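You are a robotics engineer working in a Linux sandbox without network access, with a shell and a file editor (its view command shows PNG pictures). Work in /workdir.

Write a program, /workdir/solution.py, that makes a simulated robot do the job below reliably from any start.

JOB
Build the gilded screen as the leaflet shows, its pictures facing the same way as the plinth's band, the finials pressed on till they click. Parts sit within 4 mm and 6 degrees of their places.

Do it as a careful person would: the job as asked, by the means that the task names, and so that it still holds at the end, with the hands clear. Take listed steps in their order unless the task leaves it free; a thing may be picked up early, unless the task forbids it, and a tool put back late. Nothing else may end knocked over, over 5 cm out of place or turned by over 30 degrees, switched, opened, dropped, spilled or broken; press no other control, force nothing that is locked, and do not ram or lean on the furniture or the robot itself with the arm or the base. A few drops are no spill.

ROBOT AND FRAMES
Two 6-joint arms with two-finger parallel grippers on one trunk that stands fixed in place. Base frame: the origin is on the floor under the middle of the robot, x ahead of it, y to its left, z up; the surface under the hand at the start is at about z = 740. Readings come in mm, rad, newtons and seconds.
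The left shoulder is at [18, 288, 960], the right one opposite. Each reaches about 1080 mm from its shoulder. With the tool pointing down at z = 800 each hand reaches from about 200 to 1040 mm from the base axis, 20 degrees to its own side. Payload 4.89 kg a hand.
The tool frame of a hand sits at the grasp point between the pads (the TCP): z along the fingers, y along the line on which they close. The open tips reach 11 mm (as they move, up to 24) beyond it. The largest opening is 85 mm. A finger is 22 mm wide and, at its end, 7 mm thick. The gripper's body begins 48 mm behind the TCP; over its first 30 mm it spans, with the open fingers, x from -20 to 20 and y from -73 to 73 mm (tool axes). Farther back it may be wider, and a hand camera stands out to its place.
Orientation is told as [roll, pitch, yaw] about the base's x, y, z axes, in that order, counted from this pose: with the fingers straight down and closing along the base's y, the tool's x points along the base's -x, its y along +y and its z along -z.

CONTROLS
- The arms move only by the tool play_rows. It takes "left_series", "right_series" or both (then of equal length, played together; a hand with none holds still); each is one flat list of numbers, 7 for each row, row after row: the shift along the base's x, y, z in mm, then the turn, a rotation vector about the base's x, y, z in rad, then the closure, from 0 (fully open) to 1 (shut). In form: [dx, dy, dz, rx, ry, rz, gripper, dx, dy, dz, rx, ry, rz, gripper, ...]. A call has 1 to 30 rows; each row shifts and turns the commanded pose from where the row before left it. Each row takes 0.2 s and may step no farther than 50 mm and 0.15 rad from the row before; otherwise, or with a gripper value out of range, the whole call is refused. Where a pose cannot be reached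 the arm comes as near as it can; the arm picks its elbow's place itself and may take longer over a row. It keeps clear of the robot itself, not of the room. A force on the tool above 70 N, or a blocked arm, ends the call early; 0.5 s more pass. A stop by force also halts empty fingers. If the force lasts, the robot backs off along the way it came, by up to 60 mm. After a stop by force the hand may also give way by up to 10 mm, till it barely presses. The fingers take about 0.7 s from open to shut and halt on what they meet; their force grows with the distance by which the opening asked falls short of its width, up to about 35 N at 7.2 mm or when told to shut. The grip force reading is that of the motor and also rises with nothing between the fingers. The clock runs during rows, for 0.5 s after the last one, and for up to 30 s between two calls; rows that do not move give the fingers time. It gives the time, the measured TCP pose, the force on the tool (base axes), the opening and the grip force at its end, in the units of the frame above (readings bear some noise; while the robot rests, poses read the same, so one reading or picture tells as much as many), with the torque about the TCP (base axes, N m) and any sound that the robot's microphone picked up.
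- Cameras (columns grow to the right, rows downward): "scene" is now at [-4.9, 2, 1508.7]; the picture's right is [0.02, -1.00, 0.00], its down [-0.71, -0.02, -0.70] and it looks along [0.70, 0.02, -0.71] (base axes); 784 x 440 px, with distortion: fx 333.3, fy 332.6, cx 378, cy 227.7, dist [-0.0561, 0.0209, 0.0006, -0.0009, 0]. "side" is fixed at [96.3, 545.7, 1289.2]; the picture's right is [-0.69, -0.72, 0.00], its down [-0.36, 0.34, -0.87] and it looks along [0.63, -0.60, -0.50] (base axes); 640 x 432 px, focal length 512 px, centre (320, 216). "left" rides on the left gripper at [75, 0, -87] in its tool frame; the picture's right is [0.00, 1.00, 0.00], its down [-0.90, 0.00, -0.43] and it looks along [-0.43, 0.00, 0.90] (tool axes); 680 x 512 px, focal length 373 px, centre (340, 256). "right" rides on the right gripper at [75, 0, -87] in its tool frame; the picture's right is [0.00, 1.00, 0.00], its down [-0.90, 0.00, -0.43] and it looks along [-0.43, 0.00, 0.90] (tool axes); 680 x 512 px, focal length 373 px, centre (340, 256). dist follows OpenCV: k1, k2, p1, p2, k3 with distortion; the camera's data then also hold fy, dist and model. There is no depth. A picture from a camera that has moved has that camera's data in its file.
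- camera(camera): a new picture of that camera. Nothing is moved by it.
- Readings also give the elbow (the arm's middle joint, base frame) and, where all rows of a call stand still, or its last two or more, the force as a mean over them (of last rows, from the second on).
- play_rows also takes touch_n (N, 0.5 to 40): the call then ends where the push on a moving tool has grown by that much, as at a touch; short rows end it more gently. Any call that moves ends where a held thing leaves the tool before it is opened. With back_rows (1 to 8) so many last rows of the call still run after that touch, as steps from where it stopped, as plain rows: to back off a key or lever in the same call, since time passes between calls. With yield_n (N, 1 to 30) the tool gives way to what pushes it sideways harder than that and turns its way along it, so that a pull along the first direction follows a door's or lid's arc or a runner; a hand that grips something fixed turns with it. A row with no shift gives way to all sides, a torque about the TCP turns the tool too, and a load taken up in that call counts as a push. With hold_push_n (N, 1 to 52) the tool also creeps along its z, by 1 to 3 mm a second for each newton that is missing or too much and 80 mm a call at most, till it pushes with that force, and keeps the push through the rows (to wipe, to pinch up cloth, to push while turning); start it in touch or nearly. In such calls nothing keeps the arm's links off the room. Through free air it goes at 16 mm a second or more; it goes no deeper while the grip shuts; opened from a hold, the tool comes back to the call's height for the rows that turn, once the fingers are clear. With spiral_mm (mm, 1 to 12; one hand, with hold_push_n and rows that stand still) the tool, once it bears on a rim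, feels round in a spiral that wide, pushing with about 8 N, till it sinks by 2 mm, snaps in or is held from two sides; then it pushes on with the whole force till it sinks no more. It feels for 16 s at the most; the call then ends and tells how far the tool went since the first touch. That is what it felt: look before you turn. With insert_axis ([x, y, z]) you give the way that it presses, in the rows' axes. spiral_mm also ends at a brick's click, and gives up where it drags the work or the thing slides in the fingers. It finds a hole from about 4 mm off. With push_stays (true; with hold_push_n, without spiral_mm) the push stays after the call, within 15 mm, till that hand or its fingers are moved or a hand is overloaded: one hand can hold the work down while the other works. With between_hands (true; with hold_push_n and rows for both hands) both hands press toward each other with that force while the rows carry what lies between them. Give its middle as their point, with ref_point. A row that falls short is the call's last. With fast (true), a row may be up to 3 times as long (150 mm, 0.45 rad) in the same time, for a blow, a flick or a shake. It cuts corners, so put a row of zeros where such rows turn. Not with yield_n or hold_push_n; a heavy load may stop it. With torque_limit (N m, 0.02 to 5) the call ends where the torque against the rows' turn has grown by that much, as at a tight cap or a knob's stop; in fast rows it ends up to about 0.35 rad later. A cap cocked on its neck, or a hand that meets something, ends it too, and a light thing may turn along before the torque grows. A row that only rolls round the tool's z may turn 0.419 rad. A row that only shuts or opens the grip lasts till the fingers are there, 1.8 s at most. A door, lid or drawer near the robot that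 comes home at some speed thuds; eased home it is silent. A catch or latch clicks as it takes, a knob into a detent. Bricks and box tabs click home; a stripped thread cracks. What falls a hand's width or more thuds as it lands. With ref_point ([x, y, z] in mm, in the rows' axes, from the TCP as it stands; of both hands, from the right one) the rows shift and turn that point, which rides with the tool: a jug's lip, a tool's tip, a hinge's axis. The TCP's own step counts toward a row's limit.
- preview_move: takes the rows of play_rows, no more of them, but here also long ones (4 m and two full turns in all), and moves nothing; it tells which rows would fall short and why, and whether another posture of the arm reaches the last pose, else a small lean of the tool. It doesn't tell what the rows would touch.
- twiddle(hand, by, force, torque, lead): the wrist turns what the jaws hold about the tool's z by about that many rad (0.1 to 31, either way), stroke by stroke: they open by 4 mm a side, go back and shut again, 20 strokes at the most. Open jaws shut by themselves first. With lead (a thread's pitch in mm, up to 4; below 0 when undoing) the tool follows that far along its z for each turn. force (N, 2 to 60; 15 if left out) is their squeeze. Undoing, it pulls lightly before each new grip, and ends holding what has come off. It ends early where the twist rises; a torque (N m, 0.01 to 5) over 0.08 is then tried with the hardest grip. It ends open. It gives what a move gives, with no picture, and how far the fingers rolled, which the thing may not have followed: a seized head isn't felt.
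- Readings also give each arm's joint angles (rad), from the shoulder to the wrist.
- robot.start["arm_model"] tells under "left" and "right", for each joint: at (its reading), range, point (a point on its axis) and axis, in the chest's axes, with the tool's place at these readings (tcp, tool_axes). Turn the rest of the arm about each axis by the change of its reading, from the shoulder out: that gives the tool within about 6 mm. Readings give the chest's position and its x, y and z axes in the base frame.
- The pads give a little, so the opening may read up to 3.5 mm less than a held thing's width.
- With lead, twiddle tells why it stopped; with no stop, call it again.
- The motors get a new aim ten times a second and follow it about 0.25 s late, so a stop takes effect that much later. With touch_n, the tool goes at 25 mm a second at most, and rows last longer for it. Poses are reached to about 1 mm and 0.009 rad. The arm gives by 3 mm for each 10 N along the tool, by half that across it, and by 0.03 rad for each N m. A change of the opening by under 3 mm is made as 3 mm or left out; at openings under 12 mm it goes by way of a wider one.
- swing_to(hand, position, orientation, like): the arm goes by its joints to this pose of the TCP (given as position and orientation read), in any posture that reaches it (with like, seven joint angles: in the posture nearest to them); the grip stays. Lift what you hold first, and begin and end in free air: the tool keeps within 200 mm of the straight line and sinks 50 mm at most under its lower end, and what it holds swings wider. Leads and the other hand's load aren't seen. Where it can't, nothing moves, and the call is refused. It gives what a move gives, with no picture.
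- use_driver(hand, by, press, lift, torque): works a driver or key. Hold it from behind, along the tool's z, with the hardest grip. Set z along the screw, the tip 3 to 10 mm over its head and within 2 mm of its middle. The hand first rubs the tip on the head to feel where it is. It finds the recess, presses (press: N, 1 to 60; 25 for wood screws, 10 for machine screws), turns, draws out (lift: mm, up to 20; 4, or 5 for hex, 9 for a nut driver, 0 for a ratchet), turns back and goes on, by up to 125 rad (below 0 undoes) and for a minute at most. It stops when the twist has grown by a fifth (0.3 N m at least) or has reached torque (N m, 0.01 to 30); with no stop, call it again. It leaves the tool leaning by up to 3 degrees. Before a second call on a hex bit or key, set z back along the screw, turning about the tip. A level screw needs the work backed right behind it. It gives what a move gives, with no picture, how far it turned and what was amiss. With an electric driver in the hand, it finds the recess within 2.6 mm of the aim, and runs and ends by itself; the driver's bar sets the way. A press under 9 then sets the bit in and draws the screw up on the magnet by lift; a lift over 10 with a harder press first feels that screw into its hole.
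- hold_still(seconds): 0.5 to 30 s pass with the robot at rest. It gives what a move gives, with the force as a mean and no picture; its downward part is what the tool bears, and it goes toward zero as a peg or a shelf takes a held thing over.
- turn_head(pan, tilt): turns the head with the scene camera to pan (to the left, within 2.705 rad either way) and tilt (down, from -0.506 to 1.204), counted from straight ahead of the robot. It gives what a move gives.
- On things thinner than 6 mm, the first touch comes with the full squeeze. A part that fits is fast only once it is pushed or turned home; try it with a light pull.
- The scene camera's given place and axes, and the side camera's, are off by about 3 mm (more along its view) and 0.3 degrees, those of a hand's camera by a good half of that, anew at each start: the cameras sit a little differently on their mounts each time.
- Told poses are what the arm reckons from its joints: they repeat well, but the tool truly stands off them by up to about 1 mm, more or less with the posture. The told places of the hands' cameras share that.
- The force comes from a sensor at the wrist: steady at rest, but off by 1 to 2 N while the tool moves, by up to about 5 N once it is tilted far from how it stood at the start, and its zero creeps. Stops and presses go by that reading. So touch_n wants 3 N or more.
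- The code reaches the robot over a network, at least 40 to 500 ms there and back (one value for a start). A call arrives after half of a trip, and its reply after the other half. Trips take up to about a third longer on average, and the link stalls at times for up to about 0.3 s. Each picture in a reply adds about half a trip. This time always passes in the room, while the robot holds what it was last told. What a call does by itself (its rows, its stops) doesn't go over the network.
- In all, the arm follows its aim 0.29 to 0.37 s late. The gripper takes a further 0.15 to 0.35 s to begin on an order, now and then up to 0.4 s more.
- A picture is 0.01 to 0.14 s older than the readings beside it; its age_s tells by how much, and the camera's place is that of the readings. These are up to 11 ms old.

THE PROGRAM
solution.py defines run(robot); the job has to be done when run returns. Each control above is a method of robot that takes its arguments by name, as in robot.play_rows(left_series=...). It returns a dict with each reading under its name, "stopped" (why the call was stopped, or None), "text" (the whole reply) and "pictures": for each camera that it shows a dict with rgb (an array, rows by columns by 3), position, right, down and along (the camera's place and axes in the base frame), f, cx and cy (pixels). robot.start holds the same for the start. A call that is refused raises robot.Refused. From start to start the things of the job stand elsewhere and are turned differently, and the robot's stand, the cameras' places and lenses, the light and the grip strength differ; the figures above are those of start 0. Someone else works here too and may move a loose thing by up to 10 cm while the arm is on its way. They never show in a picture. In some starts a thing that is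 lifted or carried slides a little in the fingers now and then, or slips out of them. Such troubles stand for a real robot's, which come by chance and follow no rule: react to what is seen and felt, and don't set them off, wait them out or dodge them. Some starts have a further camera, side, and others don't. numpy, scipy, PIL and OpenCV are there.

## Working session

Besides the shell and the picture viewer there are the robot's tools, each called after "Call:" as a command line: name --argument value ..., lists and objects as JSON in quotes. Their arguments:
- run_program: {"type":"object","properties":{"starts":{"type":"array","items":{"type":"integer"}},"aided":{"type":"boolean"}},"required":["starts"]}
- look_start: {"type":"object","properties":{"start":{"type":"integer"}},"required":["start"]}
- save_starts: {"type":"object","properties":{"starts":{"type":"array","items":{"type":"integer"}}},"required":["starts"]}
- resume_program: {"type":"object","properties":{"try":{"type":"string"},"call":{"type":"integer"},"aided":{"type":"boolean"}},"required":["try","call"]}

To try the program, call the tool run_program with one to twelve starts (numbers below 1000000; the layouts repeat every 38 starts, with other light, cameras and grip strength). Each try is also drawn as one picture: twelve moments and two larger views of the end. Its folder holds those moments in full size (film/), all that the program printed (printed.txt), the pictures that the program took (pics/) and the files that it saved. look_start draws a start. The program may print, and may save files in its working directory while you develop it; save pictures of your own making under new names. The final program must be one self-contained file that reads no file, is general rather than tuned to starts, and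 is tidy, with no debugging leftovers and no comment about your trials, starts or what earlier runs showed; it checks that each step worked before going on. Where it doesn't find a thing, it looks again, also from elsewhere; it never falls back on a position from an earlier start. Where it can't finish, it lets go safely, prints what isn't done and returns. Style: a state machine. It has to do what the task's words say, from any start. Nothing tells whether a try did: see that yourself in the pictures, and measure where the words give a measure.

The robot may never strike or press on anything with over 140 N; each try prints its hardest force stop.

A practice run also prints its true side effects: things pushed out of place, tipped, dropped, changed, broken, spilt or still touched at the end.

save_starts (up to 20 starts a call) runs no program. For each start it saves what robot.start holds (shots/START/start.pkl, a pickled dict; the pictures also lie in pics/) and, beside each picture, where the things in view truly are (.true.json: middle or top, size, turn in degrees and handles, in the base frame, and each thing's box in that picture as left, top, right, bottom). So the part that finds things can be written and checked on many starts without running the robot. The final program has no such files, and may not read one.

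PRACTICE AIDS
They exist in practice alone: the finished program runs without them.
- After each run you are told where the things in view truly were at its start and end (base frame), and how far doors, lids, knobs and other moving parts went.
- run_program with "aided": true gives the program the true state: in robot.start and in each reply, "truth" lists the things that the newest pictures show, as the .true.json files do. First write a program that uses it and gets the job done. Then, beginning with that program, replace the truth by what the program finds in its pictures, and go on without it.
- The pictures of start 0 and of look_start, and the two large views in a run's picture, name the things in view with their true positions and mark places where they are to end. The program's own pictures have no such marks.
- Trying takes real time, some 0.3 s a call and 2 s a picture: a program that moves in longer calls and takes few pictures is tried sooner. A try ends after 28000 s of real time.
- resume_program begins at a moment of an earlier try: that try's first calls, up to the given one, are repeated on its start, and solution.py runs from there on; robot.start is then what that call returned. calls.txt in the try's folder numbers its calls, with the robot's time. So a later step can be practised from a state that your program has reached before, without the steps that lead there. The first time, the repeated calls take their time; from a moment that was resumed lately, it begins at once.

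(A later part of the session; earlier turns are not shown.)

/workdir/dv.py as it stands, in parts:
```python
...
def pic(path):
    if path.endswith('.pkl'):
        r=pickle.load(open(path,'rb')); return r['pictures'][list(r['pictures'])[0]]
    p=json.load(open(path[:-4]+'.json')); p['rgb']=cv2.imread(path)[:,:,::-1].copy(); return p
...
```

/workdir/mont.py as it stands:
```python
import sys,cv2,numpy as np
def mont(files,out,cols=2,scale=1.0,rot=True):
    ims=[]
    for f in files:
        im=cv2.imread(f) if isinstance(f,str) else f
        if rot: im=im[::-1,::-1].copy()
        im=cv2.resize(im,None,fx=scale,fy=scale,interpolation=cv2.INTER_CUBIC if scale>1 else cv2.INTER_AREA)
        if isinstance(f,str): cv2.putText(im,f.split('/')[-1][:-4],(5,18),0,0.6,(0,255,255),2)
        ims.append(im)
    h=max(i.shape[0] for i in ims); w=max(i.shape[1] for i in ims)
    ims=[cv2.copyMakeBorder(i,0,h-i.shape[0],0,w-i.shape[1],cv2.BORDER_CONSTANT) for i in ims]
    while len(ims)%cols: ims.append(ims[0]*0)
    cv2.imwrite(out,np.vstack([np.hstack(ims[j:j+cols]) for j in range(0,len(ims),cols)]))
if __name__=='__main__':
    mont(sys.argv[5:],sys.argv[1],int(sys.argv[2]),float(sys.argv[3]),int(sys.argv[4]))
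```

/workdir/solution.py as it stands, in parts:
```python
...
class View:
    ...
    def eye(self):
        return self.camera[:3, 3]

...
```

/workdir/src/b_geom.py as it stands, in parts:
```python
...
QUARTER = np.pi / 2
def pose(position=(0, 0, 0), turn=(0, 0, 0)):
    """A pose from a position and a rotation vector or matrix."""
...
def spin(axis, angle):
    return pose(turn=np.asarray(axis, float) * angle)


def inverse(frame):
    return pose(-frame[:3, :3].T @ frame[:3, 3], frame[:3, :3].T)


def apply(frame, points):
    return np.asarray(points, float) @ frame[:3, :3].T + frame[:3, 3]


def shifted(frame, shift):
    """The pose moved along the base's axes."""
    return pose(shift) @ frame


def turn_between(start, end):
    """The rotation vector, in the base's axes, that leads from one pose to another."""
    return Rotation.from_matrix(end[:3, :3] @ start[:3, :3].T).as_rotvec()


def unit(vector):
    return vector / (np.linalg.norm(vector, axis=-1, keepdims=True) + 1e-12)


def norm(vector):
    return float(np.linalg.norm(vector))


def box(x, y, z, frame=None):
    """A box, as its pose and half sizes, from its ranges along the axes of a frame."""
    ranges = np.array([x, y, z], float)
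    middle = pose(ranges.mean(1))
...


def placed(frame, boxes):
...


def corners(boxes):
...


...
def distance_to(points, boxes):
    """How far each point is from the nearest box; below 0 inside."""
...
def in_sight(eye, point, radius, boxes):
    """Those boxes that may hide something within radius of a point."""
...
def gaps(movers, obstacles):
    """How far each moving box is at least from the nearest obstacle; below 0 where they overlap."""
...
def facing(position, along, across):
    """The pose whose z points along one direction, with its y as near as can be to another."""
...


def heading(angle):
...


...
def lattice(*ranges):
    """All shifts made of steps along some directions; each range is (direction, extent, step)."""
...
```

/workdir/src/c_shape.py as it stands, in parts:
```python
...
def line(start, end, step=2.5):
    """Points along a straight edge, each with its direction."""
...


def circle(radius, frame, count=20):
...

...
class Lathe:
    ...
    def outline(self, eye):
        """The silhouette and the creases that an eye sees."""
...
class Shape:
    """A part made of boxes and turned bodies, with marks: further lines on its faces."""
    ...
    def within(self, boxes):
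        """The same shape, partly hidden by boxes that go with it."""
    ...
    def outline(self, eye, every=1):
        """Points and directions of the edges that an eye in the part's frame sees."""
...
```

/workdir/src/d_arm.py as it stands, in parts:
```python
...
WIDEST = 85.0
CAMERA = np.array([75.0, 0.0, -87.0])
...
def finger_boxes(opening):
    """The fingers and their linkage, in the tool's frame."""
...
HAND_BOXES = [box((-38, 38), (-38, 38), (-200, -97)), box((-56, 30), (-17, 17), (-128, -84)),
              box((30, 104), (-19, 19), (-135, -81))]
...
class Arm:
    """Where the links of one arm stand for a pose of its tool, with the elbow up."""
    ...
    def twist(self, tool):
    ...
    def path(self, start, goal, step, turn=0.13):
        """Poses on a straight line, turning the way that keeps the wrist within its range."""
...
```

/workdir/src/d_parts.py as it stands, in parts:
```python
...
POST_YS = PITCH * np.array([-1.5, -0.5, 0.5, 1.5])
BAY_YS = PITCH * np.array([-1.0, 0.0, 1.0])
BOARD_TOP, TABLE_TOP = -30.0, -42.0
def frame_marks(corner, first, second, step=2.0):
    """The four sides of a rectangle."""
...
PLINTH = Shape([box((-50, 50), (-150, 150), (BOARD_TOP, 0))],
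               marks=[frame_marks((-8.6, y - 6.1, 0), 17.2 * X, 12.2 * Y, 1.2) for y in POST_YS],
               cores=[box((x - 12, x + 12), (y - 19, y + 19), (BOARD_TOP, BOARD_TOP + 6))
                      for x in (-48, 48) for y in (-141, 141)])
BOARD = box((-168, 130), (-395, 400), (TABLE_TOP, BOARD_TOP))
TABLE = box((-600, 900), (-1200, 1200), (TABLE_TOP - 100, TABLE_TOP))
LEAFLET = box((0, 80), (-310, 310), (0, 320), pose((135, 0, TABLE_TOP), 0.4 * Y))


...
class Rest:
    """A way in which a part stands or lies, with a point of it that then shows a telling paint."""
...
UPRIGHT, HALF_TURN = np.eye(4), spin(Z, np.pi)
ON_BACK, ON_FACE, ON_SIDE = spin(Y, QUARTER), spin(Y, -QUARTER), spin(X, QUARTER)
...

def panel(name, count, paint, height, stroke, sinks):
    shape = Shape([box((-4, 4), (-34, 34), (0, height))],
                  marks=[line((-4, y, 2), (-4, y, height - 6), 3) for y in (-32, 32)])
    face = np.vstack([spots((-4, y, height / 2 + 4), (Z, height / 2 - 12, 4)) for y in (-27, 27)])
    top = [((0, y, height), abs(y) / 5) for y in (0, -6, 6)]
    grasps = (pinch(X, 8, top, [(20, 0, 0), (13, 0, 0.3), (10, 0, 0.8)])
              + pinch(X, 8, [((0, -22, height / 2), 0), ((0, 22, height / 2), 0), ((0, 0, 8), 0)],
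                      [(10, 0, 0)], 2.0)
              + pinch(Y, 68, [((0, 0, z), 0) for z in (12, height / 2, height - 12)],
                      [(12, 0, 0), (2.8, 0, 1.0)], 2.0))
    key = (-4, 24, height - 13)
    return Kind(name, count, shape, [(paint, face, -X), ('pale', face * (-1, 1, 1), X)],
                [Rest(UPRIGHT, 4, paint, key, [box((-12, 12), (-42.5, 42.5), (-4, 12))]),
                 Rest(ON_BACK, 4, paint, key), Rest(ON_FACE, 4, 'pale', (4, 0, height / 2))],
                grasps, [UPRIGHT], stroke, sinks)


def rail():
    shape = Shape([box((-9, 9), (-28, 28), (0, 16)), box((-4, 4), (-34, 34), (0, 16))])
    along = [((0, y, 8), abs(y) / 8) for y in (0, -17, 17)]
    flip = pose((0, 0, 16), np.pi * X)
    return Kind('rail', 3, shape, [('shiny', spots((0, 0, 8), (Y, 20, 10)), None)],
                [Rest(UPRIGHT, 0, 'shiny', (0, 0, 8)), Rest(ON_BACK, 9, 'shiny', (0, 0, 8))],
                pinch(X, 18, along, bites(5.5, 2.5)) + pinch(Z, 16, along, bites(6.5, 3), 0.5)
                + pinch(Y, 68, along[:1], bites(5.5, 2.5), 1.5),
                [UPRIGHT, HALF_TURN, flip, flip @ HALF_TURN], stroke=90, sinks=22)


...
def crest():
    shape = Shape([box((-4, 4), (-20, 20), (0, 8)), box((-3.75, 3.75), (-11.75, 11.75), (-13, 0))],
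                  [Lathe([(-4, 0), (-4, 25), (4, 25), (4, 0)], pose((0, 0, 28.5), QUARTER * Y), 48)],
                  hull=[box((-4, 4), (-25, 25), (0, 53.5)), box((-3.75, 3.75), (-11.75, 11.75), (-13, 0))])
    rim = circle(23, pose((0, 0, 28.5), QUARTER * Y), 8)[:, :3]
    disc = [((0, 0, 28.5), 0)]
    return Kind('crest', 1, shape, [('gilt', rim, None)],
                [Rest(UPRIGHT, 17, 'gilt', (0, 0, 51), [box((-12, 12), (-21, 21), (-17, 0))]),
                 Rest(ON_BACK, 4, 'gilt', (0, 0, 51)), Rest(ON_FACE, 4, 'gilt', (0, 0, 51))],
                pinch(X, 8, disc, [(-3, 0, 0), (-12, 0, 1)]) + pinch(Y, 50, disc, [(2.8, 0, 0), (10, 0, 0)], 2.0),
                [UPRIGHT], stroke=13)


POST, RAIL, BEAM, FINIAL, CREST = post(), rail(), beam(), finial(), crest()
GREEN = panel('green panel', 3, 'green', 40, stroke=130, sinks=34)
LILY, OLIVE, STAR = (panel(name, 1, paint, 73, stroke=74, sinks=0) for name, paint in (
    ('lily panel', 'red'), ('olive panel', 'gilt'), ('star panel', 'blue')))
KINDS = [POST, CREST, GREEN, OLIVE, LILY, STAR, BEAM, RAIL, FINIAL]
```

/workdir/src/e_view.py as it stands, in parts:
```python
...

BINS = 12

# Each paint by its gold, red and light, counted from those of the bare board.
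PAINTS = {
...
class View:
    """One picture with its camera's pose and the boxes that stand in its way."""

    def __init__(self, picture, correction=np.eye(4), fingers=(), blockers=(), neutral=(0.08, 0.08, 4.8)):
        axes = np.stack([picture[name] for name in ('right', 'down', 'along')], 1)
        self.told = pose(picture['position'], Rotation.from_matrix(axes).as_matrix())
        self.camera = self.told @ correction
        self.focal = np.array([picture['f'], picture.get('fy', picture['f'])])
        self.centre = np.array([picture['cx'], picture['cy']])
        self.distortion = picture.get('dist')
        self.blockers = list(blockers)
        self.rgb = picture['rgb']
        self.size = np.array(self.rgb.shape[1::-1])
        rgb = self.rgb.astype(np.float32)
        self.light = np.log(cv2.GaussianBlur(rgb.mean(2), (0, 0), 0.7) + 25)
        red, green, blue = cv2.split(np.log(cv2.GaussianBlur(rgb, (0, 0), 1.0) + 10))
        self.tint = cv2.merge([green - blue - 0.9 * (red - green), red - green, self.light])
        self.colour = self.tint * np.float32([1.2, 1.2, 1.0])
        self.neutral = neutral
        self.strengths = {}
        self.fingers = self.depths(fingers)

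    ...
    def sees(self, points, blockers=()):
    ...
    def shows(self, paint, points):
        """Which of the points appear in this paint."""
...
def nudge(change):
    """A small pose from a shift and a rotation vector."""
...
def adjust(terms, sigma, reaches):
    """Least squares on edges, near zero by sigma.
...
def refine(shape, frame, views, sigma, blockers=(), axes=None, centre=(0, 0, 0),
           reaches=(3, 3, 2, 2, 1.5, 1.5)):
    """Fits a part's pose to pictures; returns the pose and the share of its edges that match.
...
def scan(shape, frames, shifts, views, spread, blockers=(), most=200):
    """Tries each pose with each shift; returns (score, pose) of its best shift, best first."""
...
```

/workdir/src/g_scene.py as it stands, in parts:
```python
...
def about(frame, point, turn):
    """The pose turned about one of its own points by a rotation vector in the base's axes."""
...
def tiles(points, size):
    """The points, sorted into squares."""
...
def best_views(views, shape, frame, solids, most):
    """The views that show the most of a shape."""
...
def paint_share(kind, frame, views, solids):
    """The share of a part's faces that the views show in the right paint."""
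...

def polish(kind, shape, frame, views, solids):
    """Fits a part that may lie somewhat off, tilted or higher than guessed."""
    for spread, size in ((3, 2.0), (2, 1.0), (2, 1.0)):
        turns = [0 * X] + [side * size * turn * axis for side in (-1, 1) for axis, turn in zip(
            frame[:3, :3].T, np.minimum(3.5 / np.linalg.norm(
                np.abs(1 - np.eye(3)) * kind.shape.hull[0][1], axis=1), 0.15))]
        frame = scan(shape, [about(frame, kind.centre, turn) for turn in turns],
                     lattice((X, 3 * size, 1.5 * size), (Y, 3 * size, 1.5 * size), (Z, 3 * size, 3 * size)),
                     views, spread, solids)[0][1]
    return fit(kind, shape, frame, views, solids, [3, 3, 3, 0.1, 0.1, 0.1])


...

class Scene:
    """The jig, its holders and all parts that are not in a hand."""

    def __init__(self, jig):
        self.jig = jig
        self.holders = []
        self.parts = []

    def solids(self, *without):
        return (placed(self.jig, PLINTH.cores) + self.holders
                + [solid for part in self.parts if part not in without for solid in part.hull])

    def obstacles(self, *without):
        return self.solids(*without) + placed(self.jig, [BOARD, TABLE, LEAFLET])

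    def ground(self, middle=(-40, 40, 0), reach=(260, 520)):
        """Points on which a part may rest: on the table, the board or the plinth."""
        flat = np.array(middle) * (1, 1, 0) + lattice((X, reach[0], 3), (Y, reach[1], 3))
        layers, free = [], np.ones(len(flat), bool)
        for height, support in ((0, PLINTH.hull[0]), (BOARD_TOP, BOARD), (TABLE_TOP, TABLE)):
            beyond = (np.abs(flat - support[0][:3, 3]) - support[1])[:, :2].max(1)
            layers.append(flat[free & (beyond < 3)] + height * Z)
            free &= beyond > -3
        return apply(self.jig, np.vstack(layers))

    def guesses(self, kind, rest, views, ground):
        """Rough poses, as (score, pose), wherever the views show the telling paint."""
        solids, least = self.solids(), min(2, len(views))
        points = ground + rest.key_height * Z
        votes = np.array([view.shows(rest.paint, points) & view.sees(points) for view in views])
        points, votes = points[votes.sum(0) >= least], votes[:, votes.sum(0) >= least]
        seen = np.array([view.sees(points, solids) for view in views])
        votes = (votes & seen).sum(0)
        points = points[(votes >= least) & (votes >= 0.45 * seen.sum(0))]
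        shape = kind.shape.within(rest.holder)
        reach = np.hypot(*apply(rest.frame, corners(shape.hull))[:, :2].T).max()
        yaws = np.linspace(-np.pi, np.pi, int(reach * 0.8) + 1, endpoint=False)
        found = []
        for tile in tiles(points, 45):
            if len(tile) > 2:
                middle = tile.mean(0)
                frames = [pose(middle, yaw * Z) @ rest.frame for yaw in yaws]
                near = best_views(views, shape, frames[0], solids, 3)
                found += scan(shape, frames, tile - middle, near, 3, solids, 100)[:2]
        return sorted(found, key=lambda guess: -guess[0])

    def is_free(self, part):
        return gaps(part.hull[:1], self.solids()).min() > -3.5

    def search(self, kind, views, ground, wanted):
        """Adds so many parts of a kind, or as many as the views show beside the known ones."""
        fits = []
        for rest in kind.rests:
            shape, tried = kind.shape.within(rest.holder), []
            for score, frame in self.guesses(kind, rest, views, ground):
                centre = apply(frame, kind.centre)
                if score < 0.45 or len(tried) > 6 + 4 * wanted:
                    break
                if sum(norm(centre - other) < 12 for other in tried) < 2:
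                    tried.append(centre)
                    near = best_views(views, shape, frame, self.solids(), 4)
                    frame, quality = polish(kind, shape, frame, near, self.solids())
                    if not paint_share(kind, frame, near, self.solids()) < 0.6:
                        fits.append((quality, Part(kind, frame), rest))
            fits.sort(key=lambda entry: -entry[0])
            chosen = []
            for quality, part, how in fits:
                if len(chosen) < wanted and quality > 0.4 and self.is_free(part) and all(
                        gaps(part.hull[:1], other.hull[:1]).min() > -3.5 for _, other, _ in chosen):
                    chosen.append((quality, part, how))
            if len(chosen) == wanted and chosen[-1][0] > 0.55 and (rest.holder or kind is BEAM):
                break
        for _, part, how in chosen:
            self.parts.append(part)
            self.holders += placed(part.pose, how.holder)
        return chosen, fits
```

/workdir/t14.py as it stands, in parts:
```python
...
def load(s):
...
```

View /workdir/v/a.png

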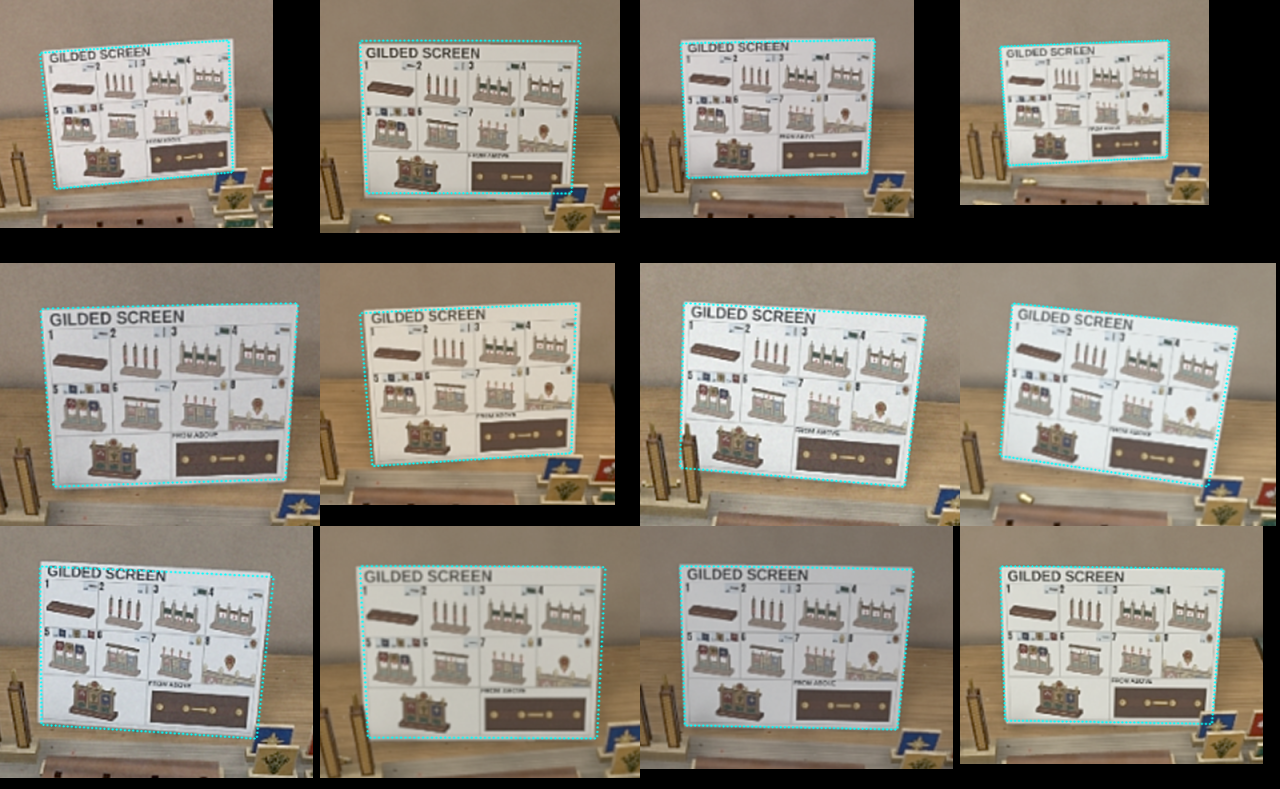

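```bash
cd /workdir && python - <<'E'
import re
p='src/d_parts.py'; s=open(p).read()
s=s.replace("""LEAFLET = box((0, 80), (-310, 310), (0, 320), pose((135, 0, TABLE_TOP), 0.4 * Y))
""","""LEAFLET = Shape(marks=[frame_marks((0, -210, 0), 420 * Y, 297 * Z, 8)],
                hull=[box((-12, 110), (-228, 228), (-30, 315))])
""")
s=s.replace("""def panel(name, count, paint, height, stroke, sinks):
    shape = Shape([box((-4, 4), (-34, 34), (0, height))],
                  marks=[line((-4, y, 2), (-4, y, height - 6), 3) for y in (-32, 32)])""",
"""def panel(name, count, paint, height, stroke, sinks, stripes=()):
    shape = Shape([box((-4, 4), (-34, 34), (0, height))],
                  marks=[line((-4, y, 2), (-4, y, height - 2), 3) for y in (-32, 32)]
                  + [line((-4, -30, z), (-4, 30, z), 4) for z in stripes])""")
s=s.replace("""    shape = Shape([box((-9, 9), (-28, 28), (0, 16)), box((-4, 4), (-34, 34), (0, 16))])
""","""    shape = Shape([box((-9, 9), (-28, 28), (0, 16)), box((-4, 4), (-34, 34), (0, 16))],
                  marks=[circle(2, pose((x, y, 8), QUARTER * Y), 4) for x in (-9, 9)
                         for y in np.arange(-3, 4) * 7.5])
""")
s=s.replace("""[Rest(UPRIGHT, 0, 'shiny', (0, 0, 8)), Rest(ON_BACK, 9, 'shiny', (0, 0, 8))],""",
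"""[Rest(turn, height, 'shiny', (0, 0, 8))
                 for turn, height in ((UPRIGHT, 0), (ON_BACK, 9), (spin(X, 0.33), 8.5))],""")
s=s.replace("""Rest(ON_BACK, 4, 'gilt', (0, 0, 51)), Rest(ON_FACE, 4, 'gilt', (0, 0, 51))],""","""Rest(ON_BACK, 4, 'gilt', (0, 0, 51))],""")
s=s.replace("""[UPRIGHT], stroke=13)""","""[UPRIGHT, HALF_TURN], stroke=13)""")
s=s.replace("stroke=130, sinks=34)","stroke=130, sinks=40, stripes=(34, 36.5))")
s+='''

class Slot:
    """A place in the screen; its anchors are the slots of the parts that take this one."""

    def __init__(self, kind, y, z, anchors=()):
        self.kind, self.seat, self.anchors = kind, pose((0, y, z)), anchors
        self.joint = np.array([0, y, z + kind.stroke + corners(kind.shape.hull)[:, 2].min()])
        self.filled = False


def leaflet_steps():
    """The slots, step by step as the leaflet shows them."""
    posts = [Slot(POST, y, 0) for y in POST_YS]
    top = Slot(BEAM, 0, 130, posts)
    greens, rails, pictures = ([Slot(kind, y, z, posts[i:i + 2]) for i, (y, kind) in enumerate(zip(BAY_YS, kinds))]
                               for z, kinds in ((0, [GREEN] * 3), (40, [RAIL] * 3), (56, [STAR, OLIVE, LILY])))
    finials = [Slot(FINIAL, y, 148, [anchor]) for y, anchor in zip(POST_YS, posts)]
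    return [posts, greens, rails, pictures, [top], finials, [Slot(CREST, 0, 148, [top])]]
'''
open(p,'w').write(s)

p='src/g_scene.py'; s=open(p).read()
i=s.index('class Scene:')
s=s[:i]+'''class Scene:
    """The jig with its slots, holders and leaflet, and the loose parts that are not in a hand."""

    def __init__(self, jig):
        self.jig = jig
        self.steps = leaflet_steps()
        self.holders = []
        self.leaflet = placed(jig, [box((0, 110), (-330, 330), (0, 320), pose((135, 0, TABLE_TOP), 0.4 * Y))])
        self.parts = []

    def built(self, *kinds):
        """The filled slots, of these kinds or of all."""
        return [slot for step in self.steps for slot in step if slot.filled and (slot.kind in kinds or not kinds)]

    def solids(self, *without):
        """Boxes round all that stands on the board or the table, except for some parts or slots."""
        return (placed(self.jig, PLINTH.cores) + self.holders
                + [solid for part in self.parts if part not in without for solid in part.hull]
                + [solid for slot in self.built() if slot not in without
                   for solid in placed(self.jig @ slot.seat, slot.kind.shape.hull)])

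    def obstacles(self, *without):
        return self.solids(*without) + placed(self.jig, [BOARD, TABLE]) + self.leaflet

    def ground(self, middle=(-40, 40, 0), reach=(260, 520)):
        """Points on which a part may rest: on the table, the board or the plinth."""
        flat = np.array(middle) * (1, 1, 0) + lattice((X, reach[0], 3), (Y, reach[1], 3))
        layers, free = [], np.ones(len(flat), bool)
        for height, support in ((0, PLINTH.hull[0]), (BOARD_TOP, BOARD), (TABLE_TOP, TABLE)):
            beyond = (np.abs(flat - support[0][:3, 3]) - support[1])[:, :2].max(1)
            layers.append(flat[free & (beyond < 3)] + height * Z)
            free &= beyond > -3
        points = apply(self.jig, np.vstack(layers))
        return points[distance_to(points + 20 * Z, self.leaflet) > -3]

    def find_leaflet(self, views):
        frames = [self.jig @ pose((170, 0, TABLE_TOP + 7), yaw * Z) @ spin(Y, lean)
                  for yaw in np.arange(-5, 6) * 0.04 for lean in (0.42, 0.5, 0.58)]
        shifts = lattice((self.jig[:3, 0], 50, 5), (self.jig[:3, 1], 140, 4))
        frame = scan(LEAFLET, frames, shifts, views, 4, self.solids())[0][1]
        frame, quality = refine(LEAFLET, frame, views, [10, 10, 5, 0.01, 0.1, 0.05], reaches=(8, 6, 4, 3, 2))
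        if quality > 0.35:
            self.leaflet = placed(frame, LEAFLET.hull)

    def guesses(self, kind, rest, views, ground):
        """Rough poses, as (score, pose), wherever the views show the telling paint."""
        solids, least = self.solids() + self.leaflet, min(2, len(views))
        points = ground + rest.key_height * Z
        votes = np.array([view.shows(rest.paint, points) & view.sees(points) for view in views])
        points, votes = points[votes.sum(0) >= least], votes[:, votes.sum(0) >= least]
        seen = np.array([view.sees(points, solids) for view in views])
        votes = (votes & seen).sum(0)
        points = points[(votes >= least) & (votes >= 0.35 * seen.sum(0))]
        shape = kind.shape.within(rest.holder)
        reach = np.hypot(*apply(rest.frame, corners(shape.hull))[:, :2].T).max()
        yaws = np.linspace(-np.pi, np.pi, int(reach * 0.8) + 1, endpoint=False)
        found = []
        for tile in tiles(points, 45):
            if len(tile) > 2:
                middle = tile.mean(0)
                frames = [pose(middle, yaw * Z) @ rest.frame for yaw in yaws]
                near = best_views(views, shape, frames[0], solids, 3)
                found += scan(shape, frames, tile - middle, near, 3, solids, 100)[:2]
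        return sorted(found, key=lambda guess: -guess[0])

    def missing(self, kind):
        return kind.count - len(self.built(kind)) - sum(part.kind is kind for part in self.parts)

    def search(self, kind, views, ground):
        """Adds the missing parts of a kind, as far as the views show them."""
        wanted, solids, fits, chosen = self.missing(kind), self.solids(), [], []
        for rest in kind.rests:
            shape, tried = kind.shape.within(rest.holder), []
            for score, frame in self.guesses(kind, rest, views, ground):
                centre = apply(frame, kind.centre)
                if score < 0.45 or len(tried) > 6 + 4 * wanted:
                    break
                if sum(norm(centre - other) < 12 for other in tried) < 2:
                    tried.append(centre)
                    near = best_views(views, shape, frame, solids, 4)
                    frame, quality = polish(kind, shape, frame, near, solids)
                    if quality > 0.4 and not paint_share(kind, frame, near, solids) < 0.6:
                        fits.append(Part(kind, frame, rest.holder, quality))
            chosen = []
            for part in sorted(fits, key=lambda part: -part.quality):
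                taken = solids + [other.hull[0] for other in chosen]
                if len(chosen) < wanted and gaps(part.hull[:1], taken).min() > -3.5:
                    chosen.append(part)
            if len(chosen) == wanted and chosen[-1].quality > 0.5 and (rest.holder or kind is BEAM):
                break
        for part in chosen:
            self.parts.append(part)
            self.holders += placed(part.pose, part.holder)

    def follow(self, part, views):
        """Fits a loose part anew where it should be; tells whether it is still there."""
        shape = part.kind.shape.within(part.holder)
        solids = [solid for solid in self.solids(part) if distance_to(part.centre[None], [solid])[0] > 0]
        frame, quality = polish(part.kind, shape, part.pose, views, solids)
        if quality < 0.33 or paint_share(part.kind, frame, views, solids) < 0.5:
            return False
        part.pose, part.quality = frame, quality
        return True

    def lock_on(self, view, bodies):
        """Shifts a camera across its view till the bodies' outlines lie on the picture's edges."""
        right, down = view.camera[:3, :2].T
        for extent, step, spread in ((8, 1.0, 2), (1.5, 0.3, 0)):
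            shifts, total = lattice((right, extent, step), (down, extent, step)), 0
            for shape, frame, solids in bodies:
                points, normals = view.outline(shape, frame, solids)
                total = total + view.score(apply(frame, points)[None] + shifts[:, None], normals, spread)
            view.camera = shifted(view.camera, -shifts[np.argmax(total)])

    def measure(self, views, slot, frame, axes):
        """Fits the cameras, the screen's frame and one part near its slot together.

        The jig is then taken to be where the first view shows it. Returns the part's pose, the
        pose that its anchors leave for it, and the share of its edges that match.
        """
        kind, told = slot.kind, views[0].camera
        others = [other for other in self.built(POST, BEAM) if other is not slot]
        hull, solids = placed(frame, kind.shape.hull), self.solids(slot)
        bodies = [(PLINTH, self.jig, solids[len(PLINTH.cores):] + hull)]
        bodies += [(other.kind.shape, self.jig @ other.seat, self.solids(slot, other) + hull) for other in others]
        for view in views:
            self.lock_on(view, bodies)
        frame = coarse_fit(kind, kind.shape, frame, views, solids, axes)
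        bodies.append((kind.shape, frame, solids))
        pivots = [self.jig] + [body[1] for body in bodies[1:-1]] + [pose(apply(frame, kind.centre), axes[:3, :3])]
        sigmas = [[1e-4] * 6] + [[0.5, 0.5, 0.2, 0.003, 0.003, 0.02 if other.kind is POST else 0.003] for other in others]
        sigmas += [[3, 3, 3, 0.05, 0.08, 0.05]] + [[2, 2, 2, 0.004, 0.004, 0.006]] * len(views)

        def moved(change, index):
            return pivots[index] @ nudge(change[6 * index:6 * index + 6]) @ inverse(pivots[index]) @ bodies[index][1]

        def camera(change, index):
            return views[index].camera @ nudge(change[6 * (len(bodies) + index):][:6])

        terms = [(view, shape, in_sight(view.eye, body[:3, 3], shape.reach, blockers),
                  lambda change, v=v, b=b: inverse(camera(change, v)) @ moved(change, b))
                 for b, (shape, body, blockers) in enumerate(bodies) for v, view in enumerate(views)]
        change, matches = adjust(terms, np.ravel(sigmas), (3, 3, 2, 2, 1.5, 1.5))
        joint = apply(self.jig, slot.joint)
        offsets = [apply(moved(change, 1 + others.index(other)) @ inverse(self.jig @ other.seat), joint) - joint
                   for other in slot.anchors]
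        seat = shifted(self.jig @ slot.seat, np.mean(offsets or [0 * X], 0) * (1, 1, 0))
        drift = told @ inverse(camera(change, 0))
        level = pose(apply(drift, joint), turn_between(UPRIGHT, drift) * Z) @ pose(-joint)
        self.jig = level @ self.jig
        matched, expected = matches[-len(views):].sum(0)
        return level @ moved(change, len(bodies) - 1), level @ seat, matched / (expected + 5)
'''
a=s.index('def polish('); b=s.index('class Scene:')
s=s[:a]+'''def coarse_fit(kind, shape, frame, views, solids, axes=UPRIGHT):
    """Steps toward a part that may lie some mm off and somewhat turned."""
    levers = np.linalg.norm((1 - np.eye(3)) * kind.shape.hull[0][1], axis=1)
    for spread, size in ((3, 2.0), (2, 1.0), (2, 1.0)):
        turns = [0 * X] + [side * size * min(3.5 / lever, 0.15) * axis
                           for side in (-1, 1) for axis, lever in zip(frame[:3, :3].T, levers)]
        shifts = lattice(*((axis, 3 * size, 1.5 * size) for axis in axes[:3, :3].T))
        frame = scan(shape, [about(frame, kind.centre, turn) for turn in turns], shifts, views, spread, solids)[0][1]
    return frame


def polish(kind, shape, frame, views, solids):
    frame = coarse_fit(kind, shape, frame, views, solids)
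    return refine(shape, frame, views, [3, 3, 3, 0.1, 0.1, 0.1], solids, centre=kind.centre)


class Part:
    """A loose part: where it was last seen, in what holder, and how well it matched."""

    def __init__(self, kind, frame, holder=(), quality=0.0):
        self.kind, self.pose, self.holder, self.quality = kind, frame, list(holder), quality

    @property
    def hull(self):
        return placed(self.pose, self.kind.shape.hull)

    @property
    def centre(self):
        return apply(self.pose, self.kind.centre)


'''+s[b:]
open(p,'w').write(s)
E
cat > t15.py <<'E'
from t14 import *
NM={'grooved post':'post','short green panel':'green panel','gilded rail':'rail','top beam':'beam','sun crest':'crest','acorn finial':'finial'}
MID={'post':70,'crest':20,'finial':17.5}
def go(s):
    vs,jig,q,o,T,m=load(s); sc=Scene(jig)
    sc.find_leaflet(vs+[View(pic(sorted(glob.glob(f'runs/006_start{s}/pics/*scene.png'))[-1]))]); g=sc.ground()
    out=f'{s}:'
    for k in KINDS:
        t=time.time(); sc.search(k,vs,g); ch=[p for p in sc.parts if p.kind is k]; tr=np.array([t['centre'] for t in T if NM.get(t['name'],t['name'])==k.name]+[[0,0,0]])
        d=[np.linalg.norm(tr-apply(p.pose,(0,0,MID.get(k.name,k.centre[2]))),axis=1).min() for p in ch]
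        out+=f" {k.name[:2]}{'' if len(ch)==k.count else '!%d'%len(ch)} q{100*min([p.quality for p in ch]+[1]):.0f} d{(min if k is FINIAL else max)(d or [0]):.1f} {time.time()-t:.0f}s|"
    pickle.dump((jig,sc.leaflet,sc.holders,[(p.kind.name,p.pose) for p in sc.parts]),open(f'v/found{s}.pkl','wb'))
    return out
if __name__=='__main__':
    from multiprocessing import Pool
    cv2.setNumThreads(1)
    for o in Pool(2).imap(go,[int(a) for a in sys.argv[1:]]): print(o)
E
time OMP_NUM_THREADS=1 python t15.py 1 4 7 10 13 20 25 37 2 3 5 6
```

```text
1: po q76 d0.7 3s| cr q52 d2.4 2s| gr q66 d4.9 1s| ol!0 q100 d0.0 8s| li q54 d3.0 0s| st q55 d1.8 0s| be q71 d2.0 11s| ra q70 d2.1 7s| fi q77 d1.7 4s|
4: po q73 d1.3 3s| cr q58 d1.5 2s| gr q65 d2.2 1s| ol q61 d2.4 2s| li q61 d2.7 0s| st q57 d1.8 1s| be q65 d1.8 13s| ra q66 d2.2 7s| fi q63 d1.8 4s|
7: po q65 d1.3 4s| cr q48 d1.4 7s| gr q62 d16.1 1s| ol q63 d0.9 2s| li q52 d2.2 1s| st q67 d1.4 0s| be q69 d1.0 13s| ra q59 d1.4 6s| fi q61 d1.5 3s|
10: po q73 d0.8 4s| cr q56 d1.8 2s| gr q68 d1.3 1s| ol q62 d0.7 2s| li q55 d1.5 0s| st q61 d0.9 1s| be q69 d1.3 13s| ra q69 d1.6 6s| fi q77 d0.8 3s|
13: po q65 d1.0 4s| cr q53 d1.2 2s| gr q64 d3.6 1s| ol q65 d1.9 2s| li q52 d1.1 1s| st q65 d2.1 1s| be q71 d1.5 11s| ra q62 d1.9 5s| fi q66 d1.3 3s|
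20: po q67 d1.3 4s| cr q58 d697.5 2s| gr q62 d4.6 1s| ol q65 d3.2 2s| li q46 d3.3 5s| st q57 d1.5 1s| be q71 d0.8 12s| ra!2 q63 d2.0 6s| fi q60 d1.0 3s|
25: po q63 d1.2 4s| cr q59 d1.5 2s| gr q70 d2.7 1s| ol q71 d1.4 2s| li q58 d1.7 1s| st q68 d1.5 1s| be q75 d1.0 12s| ra q49 d3.5 5s| fi q62 d1.6 2s|
37: po q75 d0.9 4s| cr q57 d770.4 2s| gr q64 d14.6 1s| ol q57 d1.1 2s| li q45 d0.5 6s| st q60 d1.0 0s| be q64 d0.6 11s| ra q51 d669.0 6s| fi q76 d2.1 4s|
2: po q61 d1.0 3s| cr q52 d1.7 2s| gr q58 d3.3 1s| ol q62 d2.4 2s| li q48 d1.5 5s| st q57 d0.5 1s| be q65 d2.3 12s| ra q68 d1.8 6s| fi q65 d1.5 2s|
3: po q72 d1.0 4s| cr q55 d1.8 2s| gr q62 d3.2 1s| ol q67 d0.7 2s| li q52 d1.2 1s| st q68 d0.5 0s| be q73 d1.2 13s| ra q61 d15.0 5s| fi q72 d0.5 3s|
5: po q68 d1.2 3s| cr q55 d1.4 2s| gr q64 d3.7 1s| ol q43 d42.0 8s| li q52 d1.7 1s| st!0 q100 d0.0 5s| be q72 d2.2 12s| ra q61 d11.1 7s| fi q70 d1.3 4s|
6: po q70 d1.4 4s| cr q46 d2.5 6s| gr q59 d14.6 1s| ol q58 d1.7 2s| li q42 d1.7 6s| st q51 d1.0 0s| be q75 d1.8 11s| ra q60 d5.5 6s| fi q61 d1.1 3s|
real	3m54.562s
user	7m26.889s
sys	0m3.683s
```

```bash
cd /workdir && cat > src/f_hand.py <<'E'


# ------------------------------------------------------------------ moving a hand

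# The clearance kept by each box of a hand: palm, fingers, wrist with camera, arm.
MARGINS = np.array([4] + [0.8, 2, 3, 3] * 2 + [4] * 3 + [15] * 5)
AIM = 0.25


class Trouble(Exception):
    """A step did not go as planned; the job looks again and makes a new plan."""


def back(tool, distance):
    return tool @ pose(-distance * Z)


def raised(frame, height):
    return shifted(frame, height * Z)


def apart(first, second):
    """How far two poses are from each other, with a turn counted as a way."""
    return norm(first[:3, 3] - second[:3, 3]) + 100 * norm(turn_between(first, second))


class Link:
    """Calls the robot's controls and keeps its newest readings."""

    def __init__(self, robot):
        self.robot = robot
        self.readings = dict(robot.start)

    def call(self, control, **arguments):
        try:
            reply = getattr(self.robot, control)(**arguments)
        except self.robot.Refused as refusal:
            raise Trouble(f'{control} was refused: {refusal}') from refusal
        self.readings.update(reply)
        return reply


class Hand:
    """One arm with its gripper, its camera and the part that it holds."""

    def __init__(self, side, link):
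        self.side, self.link = side, link
        start = link.readings
        self.arm = Arm(np.add(start['arm_model'][side]['point'][0], start['chest position']))
        self.home = facing((470, np.sign(self.arm.base[1]) * 470, 1080), -Z, Y)
        self.asked = WIDEST
        self.correction, self.neutral = np.eye(4), NEUTRAL
        self.part, self.grip = None, None
        self.other = None

    def reading(self, name):
        return np.array(self.link.readings[f'{self.side}_{name}'], float)

    @property
    def tool(self):
        turn = Rotation.from_euler('xyz', self.reading('orientation')).as_matrix()
        return pose(self.reading('position'), turn * (-1, 1, -1))

    @property
    def opening(self):
        return float(np.clip(self.reading('width'), 0, WIDEST))

    def boxes(self, tool, opening):
        return placed(tool, finger_boxes(opening) + HAND_BOXES) + self.arm.boxes(tool)

    def load(self, tool):
        return placed(tool @ self.grip, self.part.kind.shape.hull) if self.part else []

    def body(self):
        """Boxes round the arm and its load as they stand."""
        return self.boxes(self.tool, self.opening) + self.load(self.tool)

    def room(self, tool, opening, obstacles):
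        """About how many mm the hand has to spare at a pose; below 0 where it can't stand."""
        spare = self.arm.spare(tool)
        if spare < 0:
            return spare
        return min(spare / 2, (gaps(self.boxes(tool, opening), obstacles) - MARGINS).min())

    def picture(self):
        return self.link.call('camera', camera=self.side)['pictures'][self.side]

    def look(self):
        blockers = self.other.boxes(self.other.tool, self.other.opening)
        return View(self.picture(), self.correction, placed(self.tool, finger_boxes(self.opening)),
                    blockers, self.neutral)

    def play(self, poses, **options):
        """Moves through poses, one to a row, and comes to rest; returns the last reply."""
        poses = [self.tool] + poses + (poses[-1:] or [self.tool])
        rows = [[*(b[:3, 3] - a[:3, 3]), *turn_between(a, b), 1 - self.asked / WIDEST]
                for a, b in zip(poses, poses[1:])]
        for batch in np.array_split(rows, 1 + (len(rows) - 1) // 30):
            reply = self.link.call('play_rows', **{f'{self.side}_series': batch.ravel().tolist()}, **options)
            if self.part and self.opening < 4:
                raise Trouble(f'the {self.part.kind.name} slipped out of the {self.side} hand')
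            if reply['stopped']:
                break
        return reply

    def move(self, *goals, step=40.0):
        """Goes straight from goal to goal through free air."""
        for goal in goals:
            reply = self.play(self.arm.path(self.tool, goal, step))
            if reply['stopped'] or apart(self.tool, goal) > 15:
                raise Trouble(f'the {self.side} hand fell short of its goal: {reply["stopped"]}')

    def settle(self, goal):
        """Creeps up to a pose that is near."""
        for _ in range(3):
            if apart(self.tool, goal) > 0.35:
                self.move(goal, step=10)

    def feel(self, goal, force, step=4.0):
        """Goes toward a pose till the push has grown by force; returns how many mm are left."""
        self.play(self.arm.path(self.tool, goal, step, 0.04), touch_n=force)
        return norm(self.tool[:3, 3] - goal[:3, 3])

    def open_to(self, opening):
        self.asked = float(np.clip(opening, 0, WIDEST))
        self.play([self.tool])

    def route(self, goal, obstacles):
        """The shortest chain of goals that leads to a pose without touching anything, or None."""
        start, opening, known = self.tool, self.opening, {}

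        def room(tool):
            load = self.load(tool)
            return min(self.room(tool, opening, obstacles), gaps(load, obstacles).min() if load else np.inf)

        ends = [(tool, min(room(tool), 2) - 1) for tool in (start, goal)]

        def is_free(first, second):
            key = first.tobytes() + second.tobytes()
            if key not in known:
                known[key] = all(room(tool) >= min([10] + [least + 0.1 * apart(tool, end) for end, least in ends])
                                 for tool in self.arm.path(first, second, 15, 0.07))
            return known[key]

        def escapes(tool):
            return [[]] + [[way(tool, far)] for far in (40, 90, 150, 220) for way in (raised, back)]

        halfway = self.arm.path(start, goal, 20)
        halfway = halfway[len(halfway) // 2]
        middles = [[], [self.home]] + [[pose((x, halfway[1, 3], z), halfway[:3, :3])]
                                       for x, z in ((480, 1000), (480, 1120), (620, 1080))]
        chains = [[start] + out + middle + into + [goal]
                  for out, middle, into in itertools.product(escapes(start), middles, escapes(goal))]
        for chain in sorted(chains, key=lambda chain: sum(30 + apart(a, b) for a, b in zip(chain, chain[1:]))):
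            if all(is_free(a, b) for a, b in zip(chain, chain[1:])):
                return chain[1:]
        return None

    def travel(self, goal, obstacles):
        """Goes to a pose round the obstacles; the other arm makes way where it has to."""
        for hand_in_way in (True, False):
            others = obstacles + self.other.body()
            chain = self.room(goal, self.opening, self.other.body()) > 0 and self.route(goal, others)
            if chain:
                return self.move(*chain)
            if hand_in_way and not self.other.part:
                self.other.move(*self.other.route(self.other.home, obstacles + self.body()) or [])
        raise Trouble(f'no free way for the {self.side} hand')

    def viewpoint(self, target, distance, obstacles, cost):
        """The free pose that shows a target best, as (cost, pose); cost(eye) rates a camera's place."""
        sights = [-Z * np.sin(dip) + heading(turn) * np.cos(dip)
                  for dip in (0.3, 0.55, 0.75, 0.98, 1.2, 1.45) for turn in np.arange(24) * np.pi / 12]
        best = (np.inf, None)
        for price, index in sorted((cost(target - distance * sight), i) for i, sight in enumerate(sights)):
            if price >= best[0]:
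                break
            level = facing(target - distance * sights[index], sights[index], np.cross(Z, sights[index]))
            for roll in np.arange(8) * np.pi / 4:
                tool = level @ spin(Z, roll) @ spin(Y, AIM) @ pose(-CAMERA)
                total = price + 0.1 * abs(self.arm.twist(tool))
                if total < best[0] and self.room(tool, WIDEST, obstacles) > 12:
                    best = (total, tool)
        return best
E
python - <<'E'
p='/workdir/src/e_view.py'; s=open(p).read()
s=s.replace("BINS = 12\n","BINS = 12\nNEUTRAL = (0.08, 0.08, 4.8)\n").replace("neutral=(0.08, 0.08, 4.8))","neutral=NEUTRAL)")
open(p,'w').write(s)
E
cat > src/h_plan.py <<'E'


# ------------------------------------------------------------------ choosing grasps

STANDOFFS = (90, 25)
HOVER = 12.0
RELEASE = 9.0


def tight(room):
    """The cost of having only so many mm to spare."""
    return 2 / (1 + room) if room >= 0 else np.inf


def lean_costs(tools):
    """The cost of leaning the tool; one that points upward is ruled out."""
    down = -tools[..., 2, 2]
    return np.where(down > -0.1, 0.6 * np.arccos(np.clip(down, -1, 1)) ** 2, np.inf)


class Leg:
    """One hand's share in moving a part: its grasp, and how far it opens to take the part."""

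    def __init__(self, hand, grasp, opening):
        self.hand, self.grasp, self.opening = hand, grasp, opening


class Plan:
    """How a part gets into a slot.

    legs:     one, or two where the part changes hands at the pose meeting
    twin:     the turn with which the part goes into its seat
    sink:     how far above the seat it is let go
    """

    def __init__(self, cost, part, slot, legs, twin, sink, meeting=None):
        self.cost, self.part, self.slot, self.legs = cost, part, slot, legs
        self.twin, self.sink, self.meeting = twin, sink, meeting


def way_in(hand, tool, width, obstacles):
    """The cost of moving in on a grasp with open fingers, and the opening for it."""
    for extra, cost in ((22, 0), (14, 0.4), (9, 1.0)):
        opening, room = min(width + extra, WIDEST), np.inf
        for distance in (0, 12, 30, 60, STANDOFFS[0]):
            room = min(room, hand.room(back(tool, distance), opening, obstacles))
            if room < 0:
                break
        else:
            return cost + tight(room), opening
    return np.inf, None


def take(hand, part, grasp, obstacles):
    """The cost of picking a part up with a grasp, and the leg that does it."""
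    tool = part.pose @ grasp.tool
    room = hand.room(tool, grasp.width, obstacles)
    if room < 0 or hand.room(raised(tool, 40), grasp.width, obstacles) < 0:
        return np.inf, None
    cost, opening = way_in(hand, tool, grasp.width, obstacles + part.hull)
    return cost + tight(room), Leg(hand, grasp, opening)


def put(hand, kind, seat, grasp, obstacles):
    """The cost of setting a part in with a grasp, and how far it then has to sink by itself."""
    tool, opening, top = seat @ grasp.tool, min(grasp.width + RELEASE, WIDEST), kind.stroke + HOVER
    if min(hand.arm.spare(tool), hand.room(raised(tool, top), grasp.width, obstacles)) < 0:
        return np.inf, None
    for sink in range(0, kind.sinks + 1, 2):
        low = raised(tool, sink)
        room = hand.room(low, opening, obstacles)
        if room >= (1 if sink else 0):
            seated = obstacles + placed(seat, kind.shape.hull)
            rooms = [hand.room(raised(tool, height), grasp.width, obstacles) for height in np.linspace(sink, top, 5)]
            rooms += [hand.room(back(low, distance), opening, seated) for distance in (0, 15, 35, 60)]
            return 0.06 * sink + 2 * tight(min(rooms)), sink
    return np.inf, None


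def blind_costs(tools, slot):
    """The cost of holding the camera where the part hides the joint from it."""
    sight = np.einsum('...ij,j->...i', tools[..., :3, :3], CAMERA) + tools[..., :3, 3] - slot
    return 0.8 * np.maximum(unit(sight)[..., 2] - 0.5, 0)


def direct_plan(hands, part, slot, scene, limit):
    """The best plan under a cost limit by which one hand takes a part and sets it in."""
    kind, obstacles, best = part.kind, scene.obstacles(part), None
    seat = scene.jig @ slot.seat
    tools = np.array([grasp.tool for grasp in kind.grasps])
    at_seat = (seat @ np.array(kind.twins))[None] @ tools[:, None]
    costs = ((np.array([grasp.cost for grasp in kind.grasps]) + lean_costs(part.pose @ tools))[:, None]
             + lean_costs(at_seat) + blind_costs(at_seat, apply(scene.jig, slot.joint)))
    for index in np.argsort(costs.min(1)):
        grasp = kind.grasps[index]
        if costs[index].min() >= limit:
            break
        for hand in hands:
            taking, leg = take(hand, part, grasp, obstacles)
            for turn in np.argsort(costs[index]):
                cost = costs[index, turn] + taking
                if cost + 0.3 >= limit:
                    break
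                putting, sink = put(hand, kind, seat @ kind.twins[turn], grasp, obstacles)
                if cost + putting < limit:
                    limit = cost + putting
                    best = Plan(limit, part, slot, [leg], kind.twins[turn], sink)
    return best
E
cat > t21.py <<'E'
from dv import *
K={k.name:k for k in KINDS}
def world(s):
    st=pickle.load(open(f'shots/{s}/start.pkl','rb'))
    class R: start=st
    link=Link(R); hands=[Hand(x,link) for x in('left','right')]; hands[0].other,hands[1].other=hands[1],hands[0]
    jig,leaf,hold,parts=pickle.load(open(f'v/found{s}.pkl','rb')); sc=Scene(jig); sc.leaflet=leaf; sc.holders=hold; sc.parts=[Part(K[n],p) for n,p in parts]
    return sc,hands
def go(s):
    sc,hands=world(s); out=f'--- {s} {sc.jig[:2,3].round()}\n'
    for step in sc.steps:
        ps=[p for p in sc.parts if p.kind in [x.kind for x in step]]
        mid=np.mean([p.centre for p in ps] or [np.zeros(3)],0)
        for slot in sorted(step,key=lambda x:-norm(apply(sc.jig,x.joint)-mid)):
            t=time.time(); best=None
            for p in sc.parts:
                if p.kind is slot.kind: best=direct_plan(hands,p,slot,sc,best.cost if best else 12) or best
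            slot.filled=True
            if best:
                sc.parts.remove(best.part); l=best.legs[0]; a=best.part.pose@l.grasp.tool; b=sc.jig@slot.seat@best.twin@l.grasp.tool
                out+=f"{slot.kind.name[:4]}{slot.seat[1,3]:+.0f} {l.hand.side[0]} c{best.cost:.1f} w{l.grasp.width:.0f} {np.degrees(np.arccos(-a[2,2])):.0f}/{np.degrees(np.arccos(-b[2,2])):.0f} s{best.sink} {time.time()-t:.0f}s| "
            else: out+=f"{slot.kind.name[:4]}{slot.seat[1,3]:+.0f} NONE {time.time()-t:.0f}s| "
    return out
if __name__=='__main__':
    from multiprocessing import Pool
    for o in Pool(2).imap(go,[int(a) for a in sys.argv[1:]]): print(o)
E
time OMP_NUM_THREADS=1 python t21.py 1 10 13 2
```

```text
--- 1 [716. -45.]
post-123 l c1.9 w22 15/14 s0 4s| post-41 l c1.9 w22 0/1 s0 4s| post+41 l c1.9 w22 0/1 s0 3s| post+123 l c1.8 w22 0/1 s0 2s| gree+82 r c3.9 w8 1/1 s34 8s| gree+0 r c4.0 w8 3/1 s34 5s| gree-82 r c4.1 w8 9/1 s34 2s| rail-82 l c3.8 w18 5/1 s16 3s| rail+0 l c3.9 w18 16/1 s16 2s| rail+82 l c5.1 w18 9/1 s16 1s| lily+82 r c1.2 w8 15/16 s0 0s| oliv+0 NONE 0s| star-82 r c1.2 w8 15/16 s0 0s| beam+0 l c2.0 w28 1/1 s0 2s| fini-123 l c3.6 w21 7/75 s0 9s| fini-41 l c5.4 w21 11/75 s0 6s| fini+41 l c5.6 w21 6/90 s0 3s| fini+123 NONE 2s| cres+0 r c1.4 w8 13/16 s0 0s| 
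--- 10 [765.   4.]
post-123 l c1.9 w22 15/15 s0 4s| post-41 l c1.9 w22 0/0 s0 3s| post+41 l c1.8 w22 0/0 s0 3s| post+123 l c1.8 w22 0/0 s0 2s| gree+82 r c4.1 w8 2/0 s34 4s| gree+0 r c4.6 w8 2/0 s34 3s| gree-82 r c4.8 w8 3/0 s34 1s| rail-82 l c3.2 w18 1/0 s16 3s| rail+0 l c3.3 w18 1/0 s16 2s| rail+82 NONE 1s| lily+82 r c1.2 w8 15/15 s0 0s| oliv+0 r c1.3 w8 15/15 s0 0s| star-82 r c1.2 w8 15/15 s0 0s| beam+0 l c2.1 w28 1/0 s0 1s| fini-123 l c3.4 w21 7/75 s0 11s| fini-41 l c4.8 w21 8/75 s0 8s| fini+41 l c5.2 w21 8/75 s0 5s| fini+123 l c7.7 w21 6/90 s0 1s| cres+0 r c1.4 w8 15/15 s0 0s| 
--- 13 [565.   6.]
post-123 l c1.9 w22 0/0 s0 6s| post-41 l c1.9 w22 0/0 s0 4s| post+41 l c1.8 w22 0/0 s0 3s| post+123 l c1.8 w22 0/0 s0 2s| gree+82 r c4.1 w8 9/0 s34 8s| gree+0 r c4.1 w8 1/0 s34 5s| gree-82 l c4.8 w8 2/0 s34 2s| rail-82 l c3.2 w18 2/0 s16 4s| rail+0 l c3.5 w18 8/0 s16 3s| rail+82 NONE 1s| lily+82 r c1.2 w8 14/15 s0 0s| oliv+0 r c1.3 w8 15/15 s0 0s| star-82 r c1.2 w8 15/15 s0 0s| beam+0 l c2.1 w28 10/0 s0 1s| fini-123 r c3.3 w21 1/75 s0 9s| fini-41 l c3.8 w21 8/75 s0 5s| fini+41 l c3.7 w21 9/75 s0 4s| fini+123 l c5.4 w21 9/90 s0 1s| cres+0 r c1.4 w8 14/15 s0 0s| 
--- 2 [765.  55.]
post-123 l c1.9 w22 0/0 s0 4s| post-41 l c1.8 w22 0/0 s0 3s| post+41 l c1.9 w22 0/0 s0 2s| post+123 l c1.8 w22 0/0 s0 2s| gree+82 NONE 4s| gree+0 r c4.0 w8 1/0 s34 5s| gree-82 r c4.1 w8 8/0 s34 3s| rail-82 l c3.2 w18 1/0 s16 4s| rail+0 l c3.3 w18 4/0 s16 2s| rail+82 NONE 1s| lily+82 r c1.2 w8 15/15 s0 0s| oliv+0 r c1.3 w8 16/15 s0 0s| star-82 r c1.2 w8 15/15 s0 0s| beam+0 l c2.1 w28 10/0 s0 2s| fini-123 l c3.4 w21 7/75 s0 8s| fini-41 l c4.5 w21 7/75 s0 7s| fini+41 l c5.0 w21 10/75 s0 5s| fini+123 NONE 1s| cres+0 r c1.4 w8 15/15 s0 0s| 
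real	1m53.398s
user	3m41.585s
sys	0m0.136s
```

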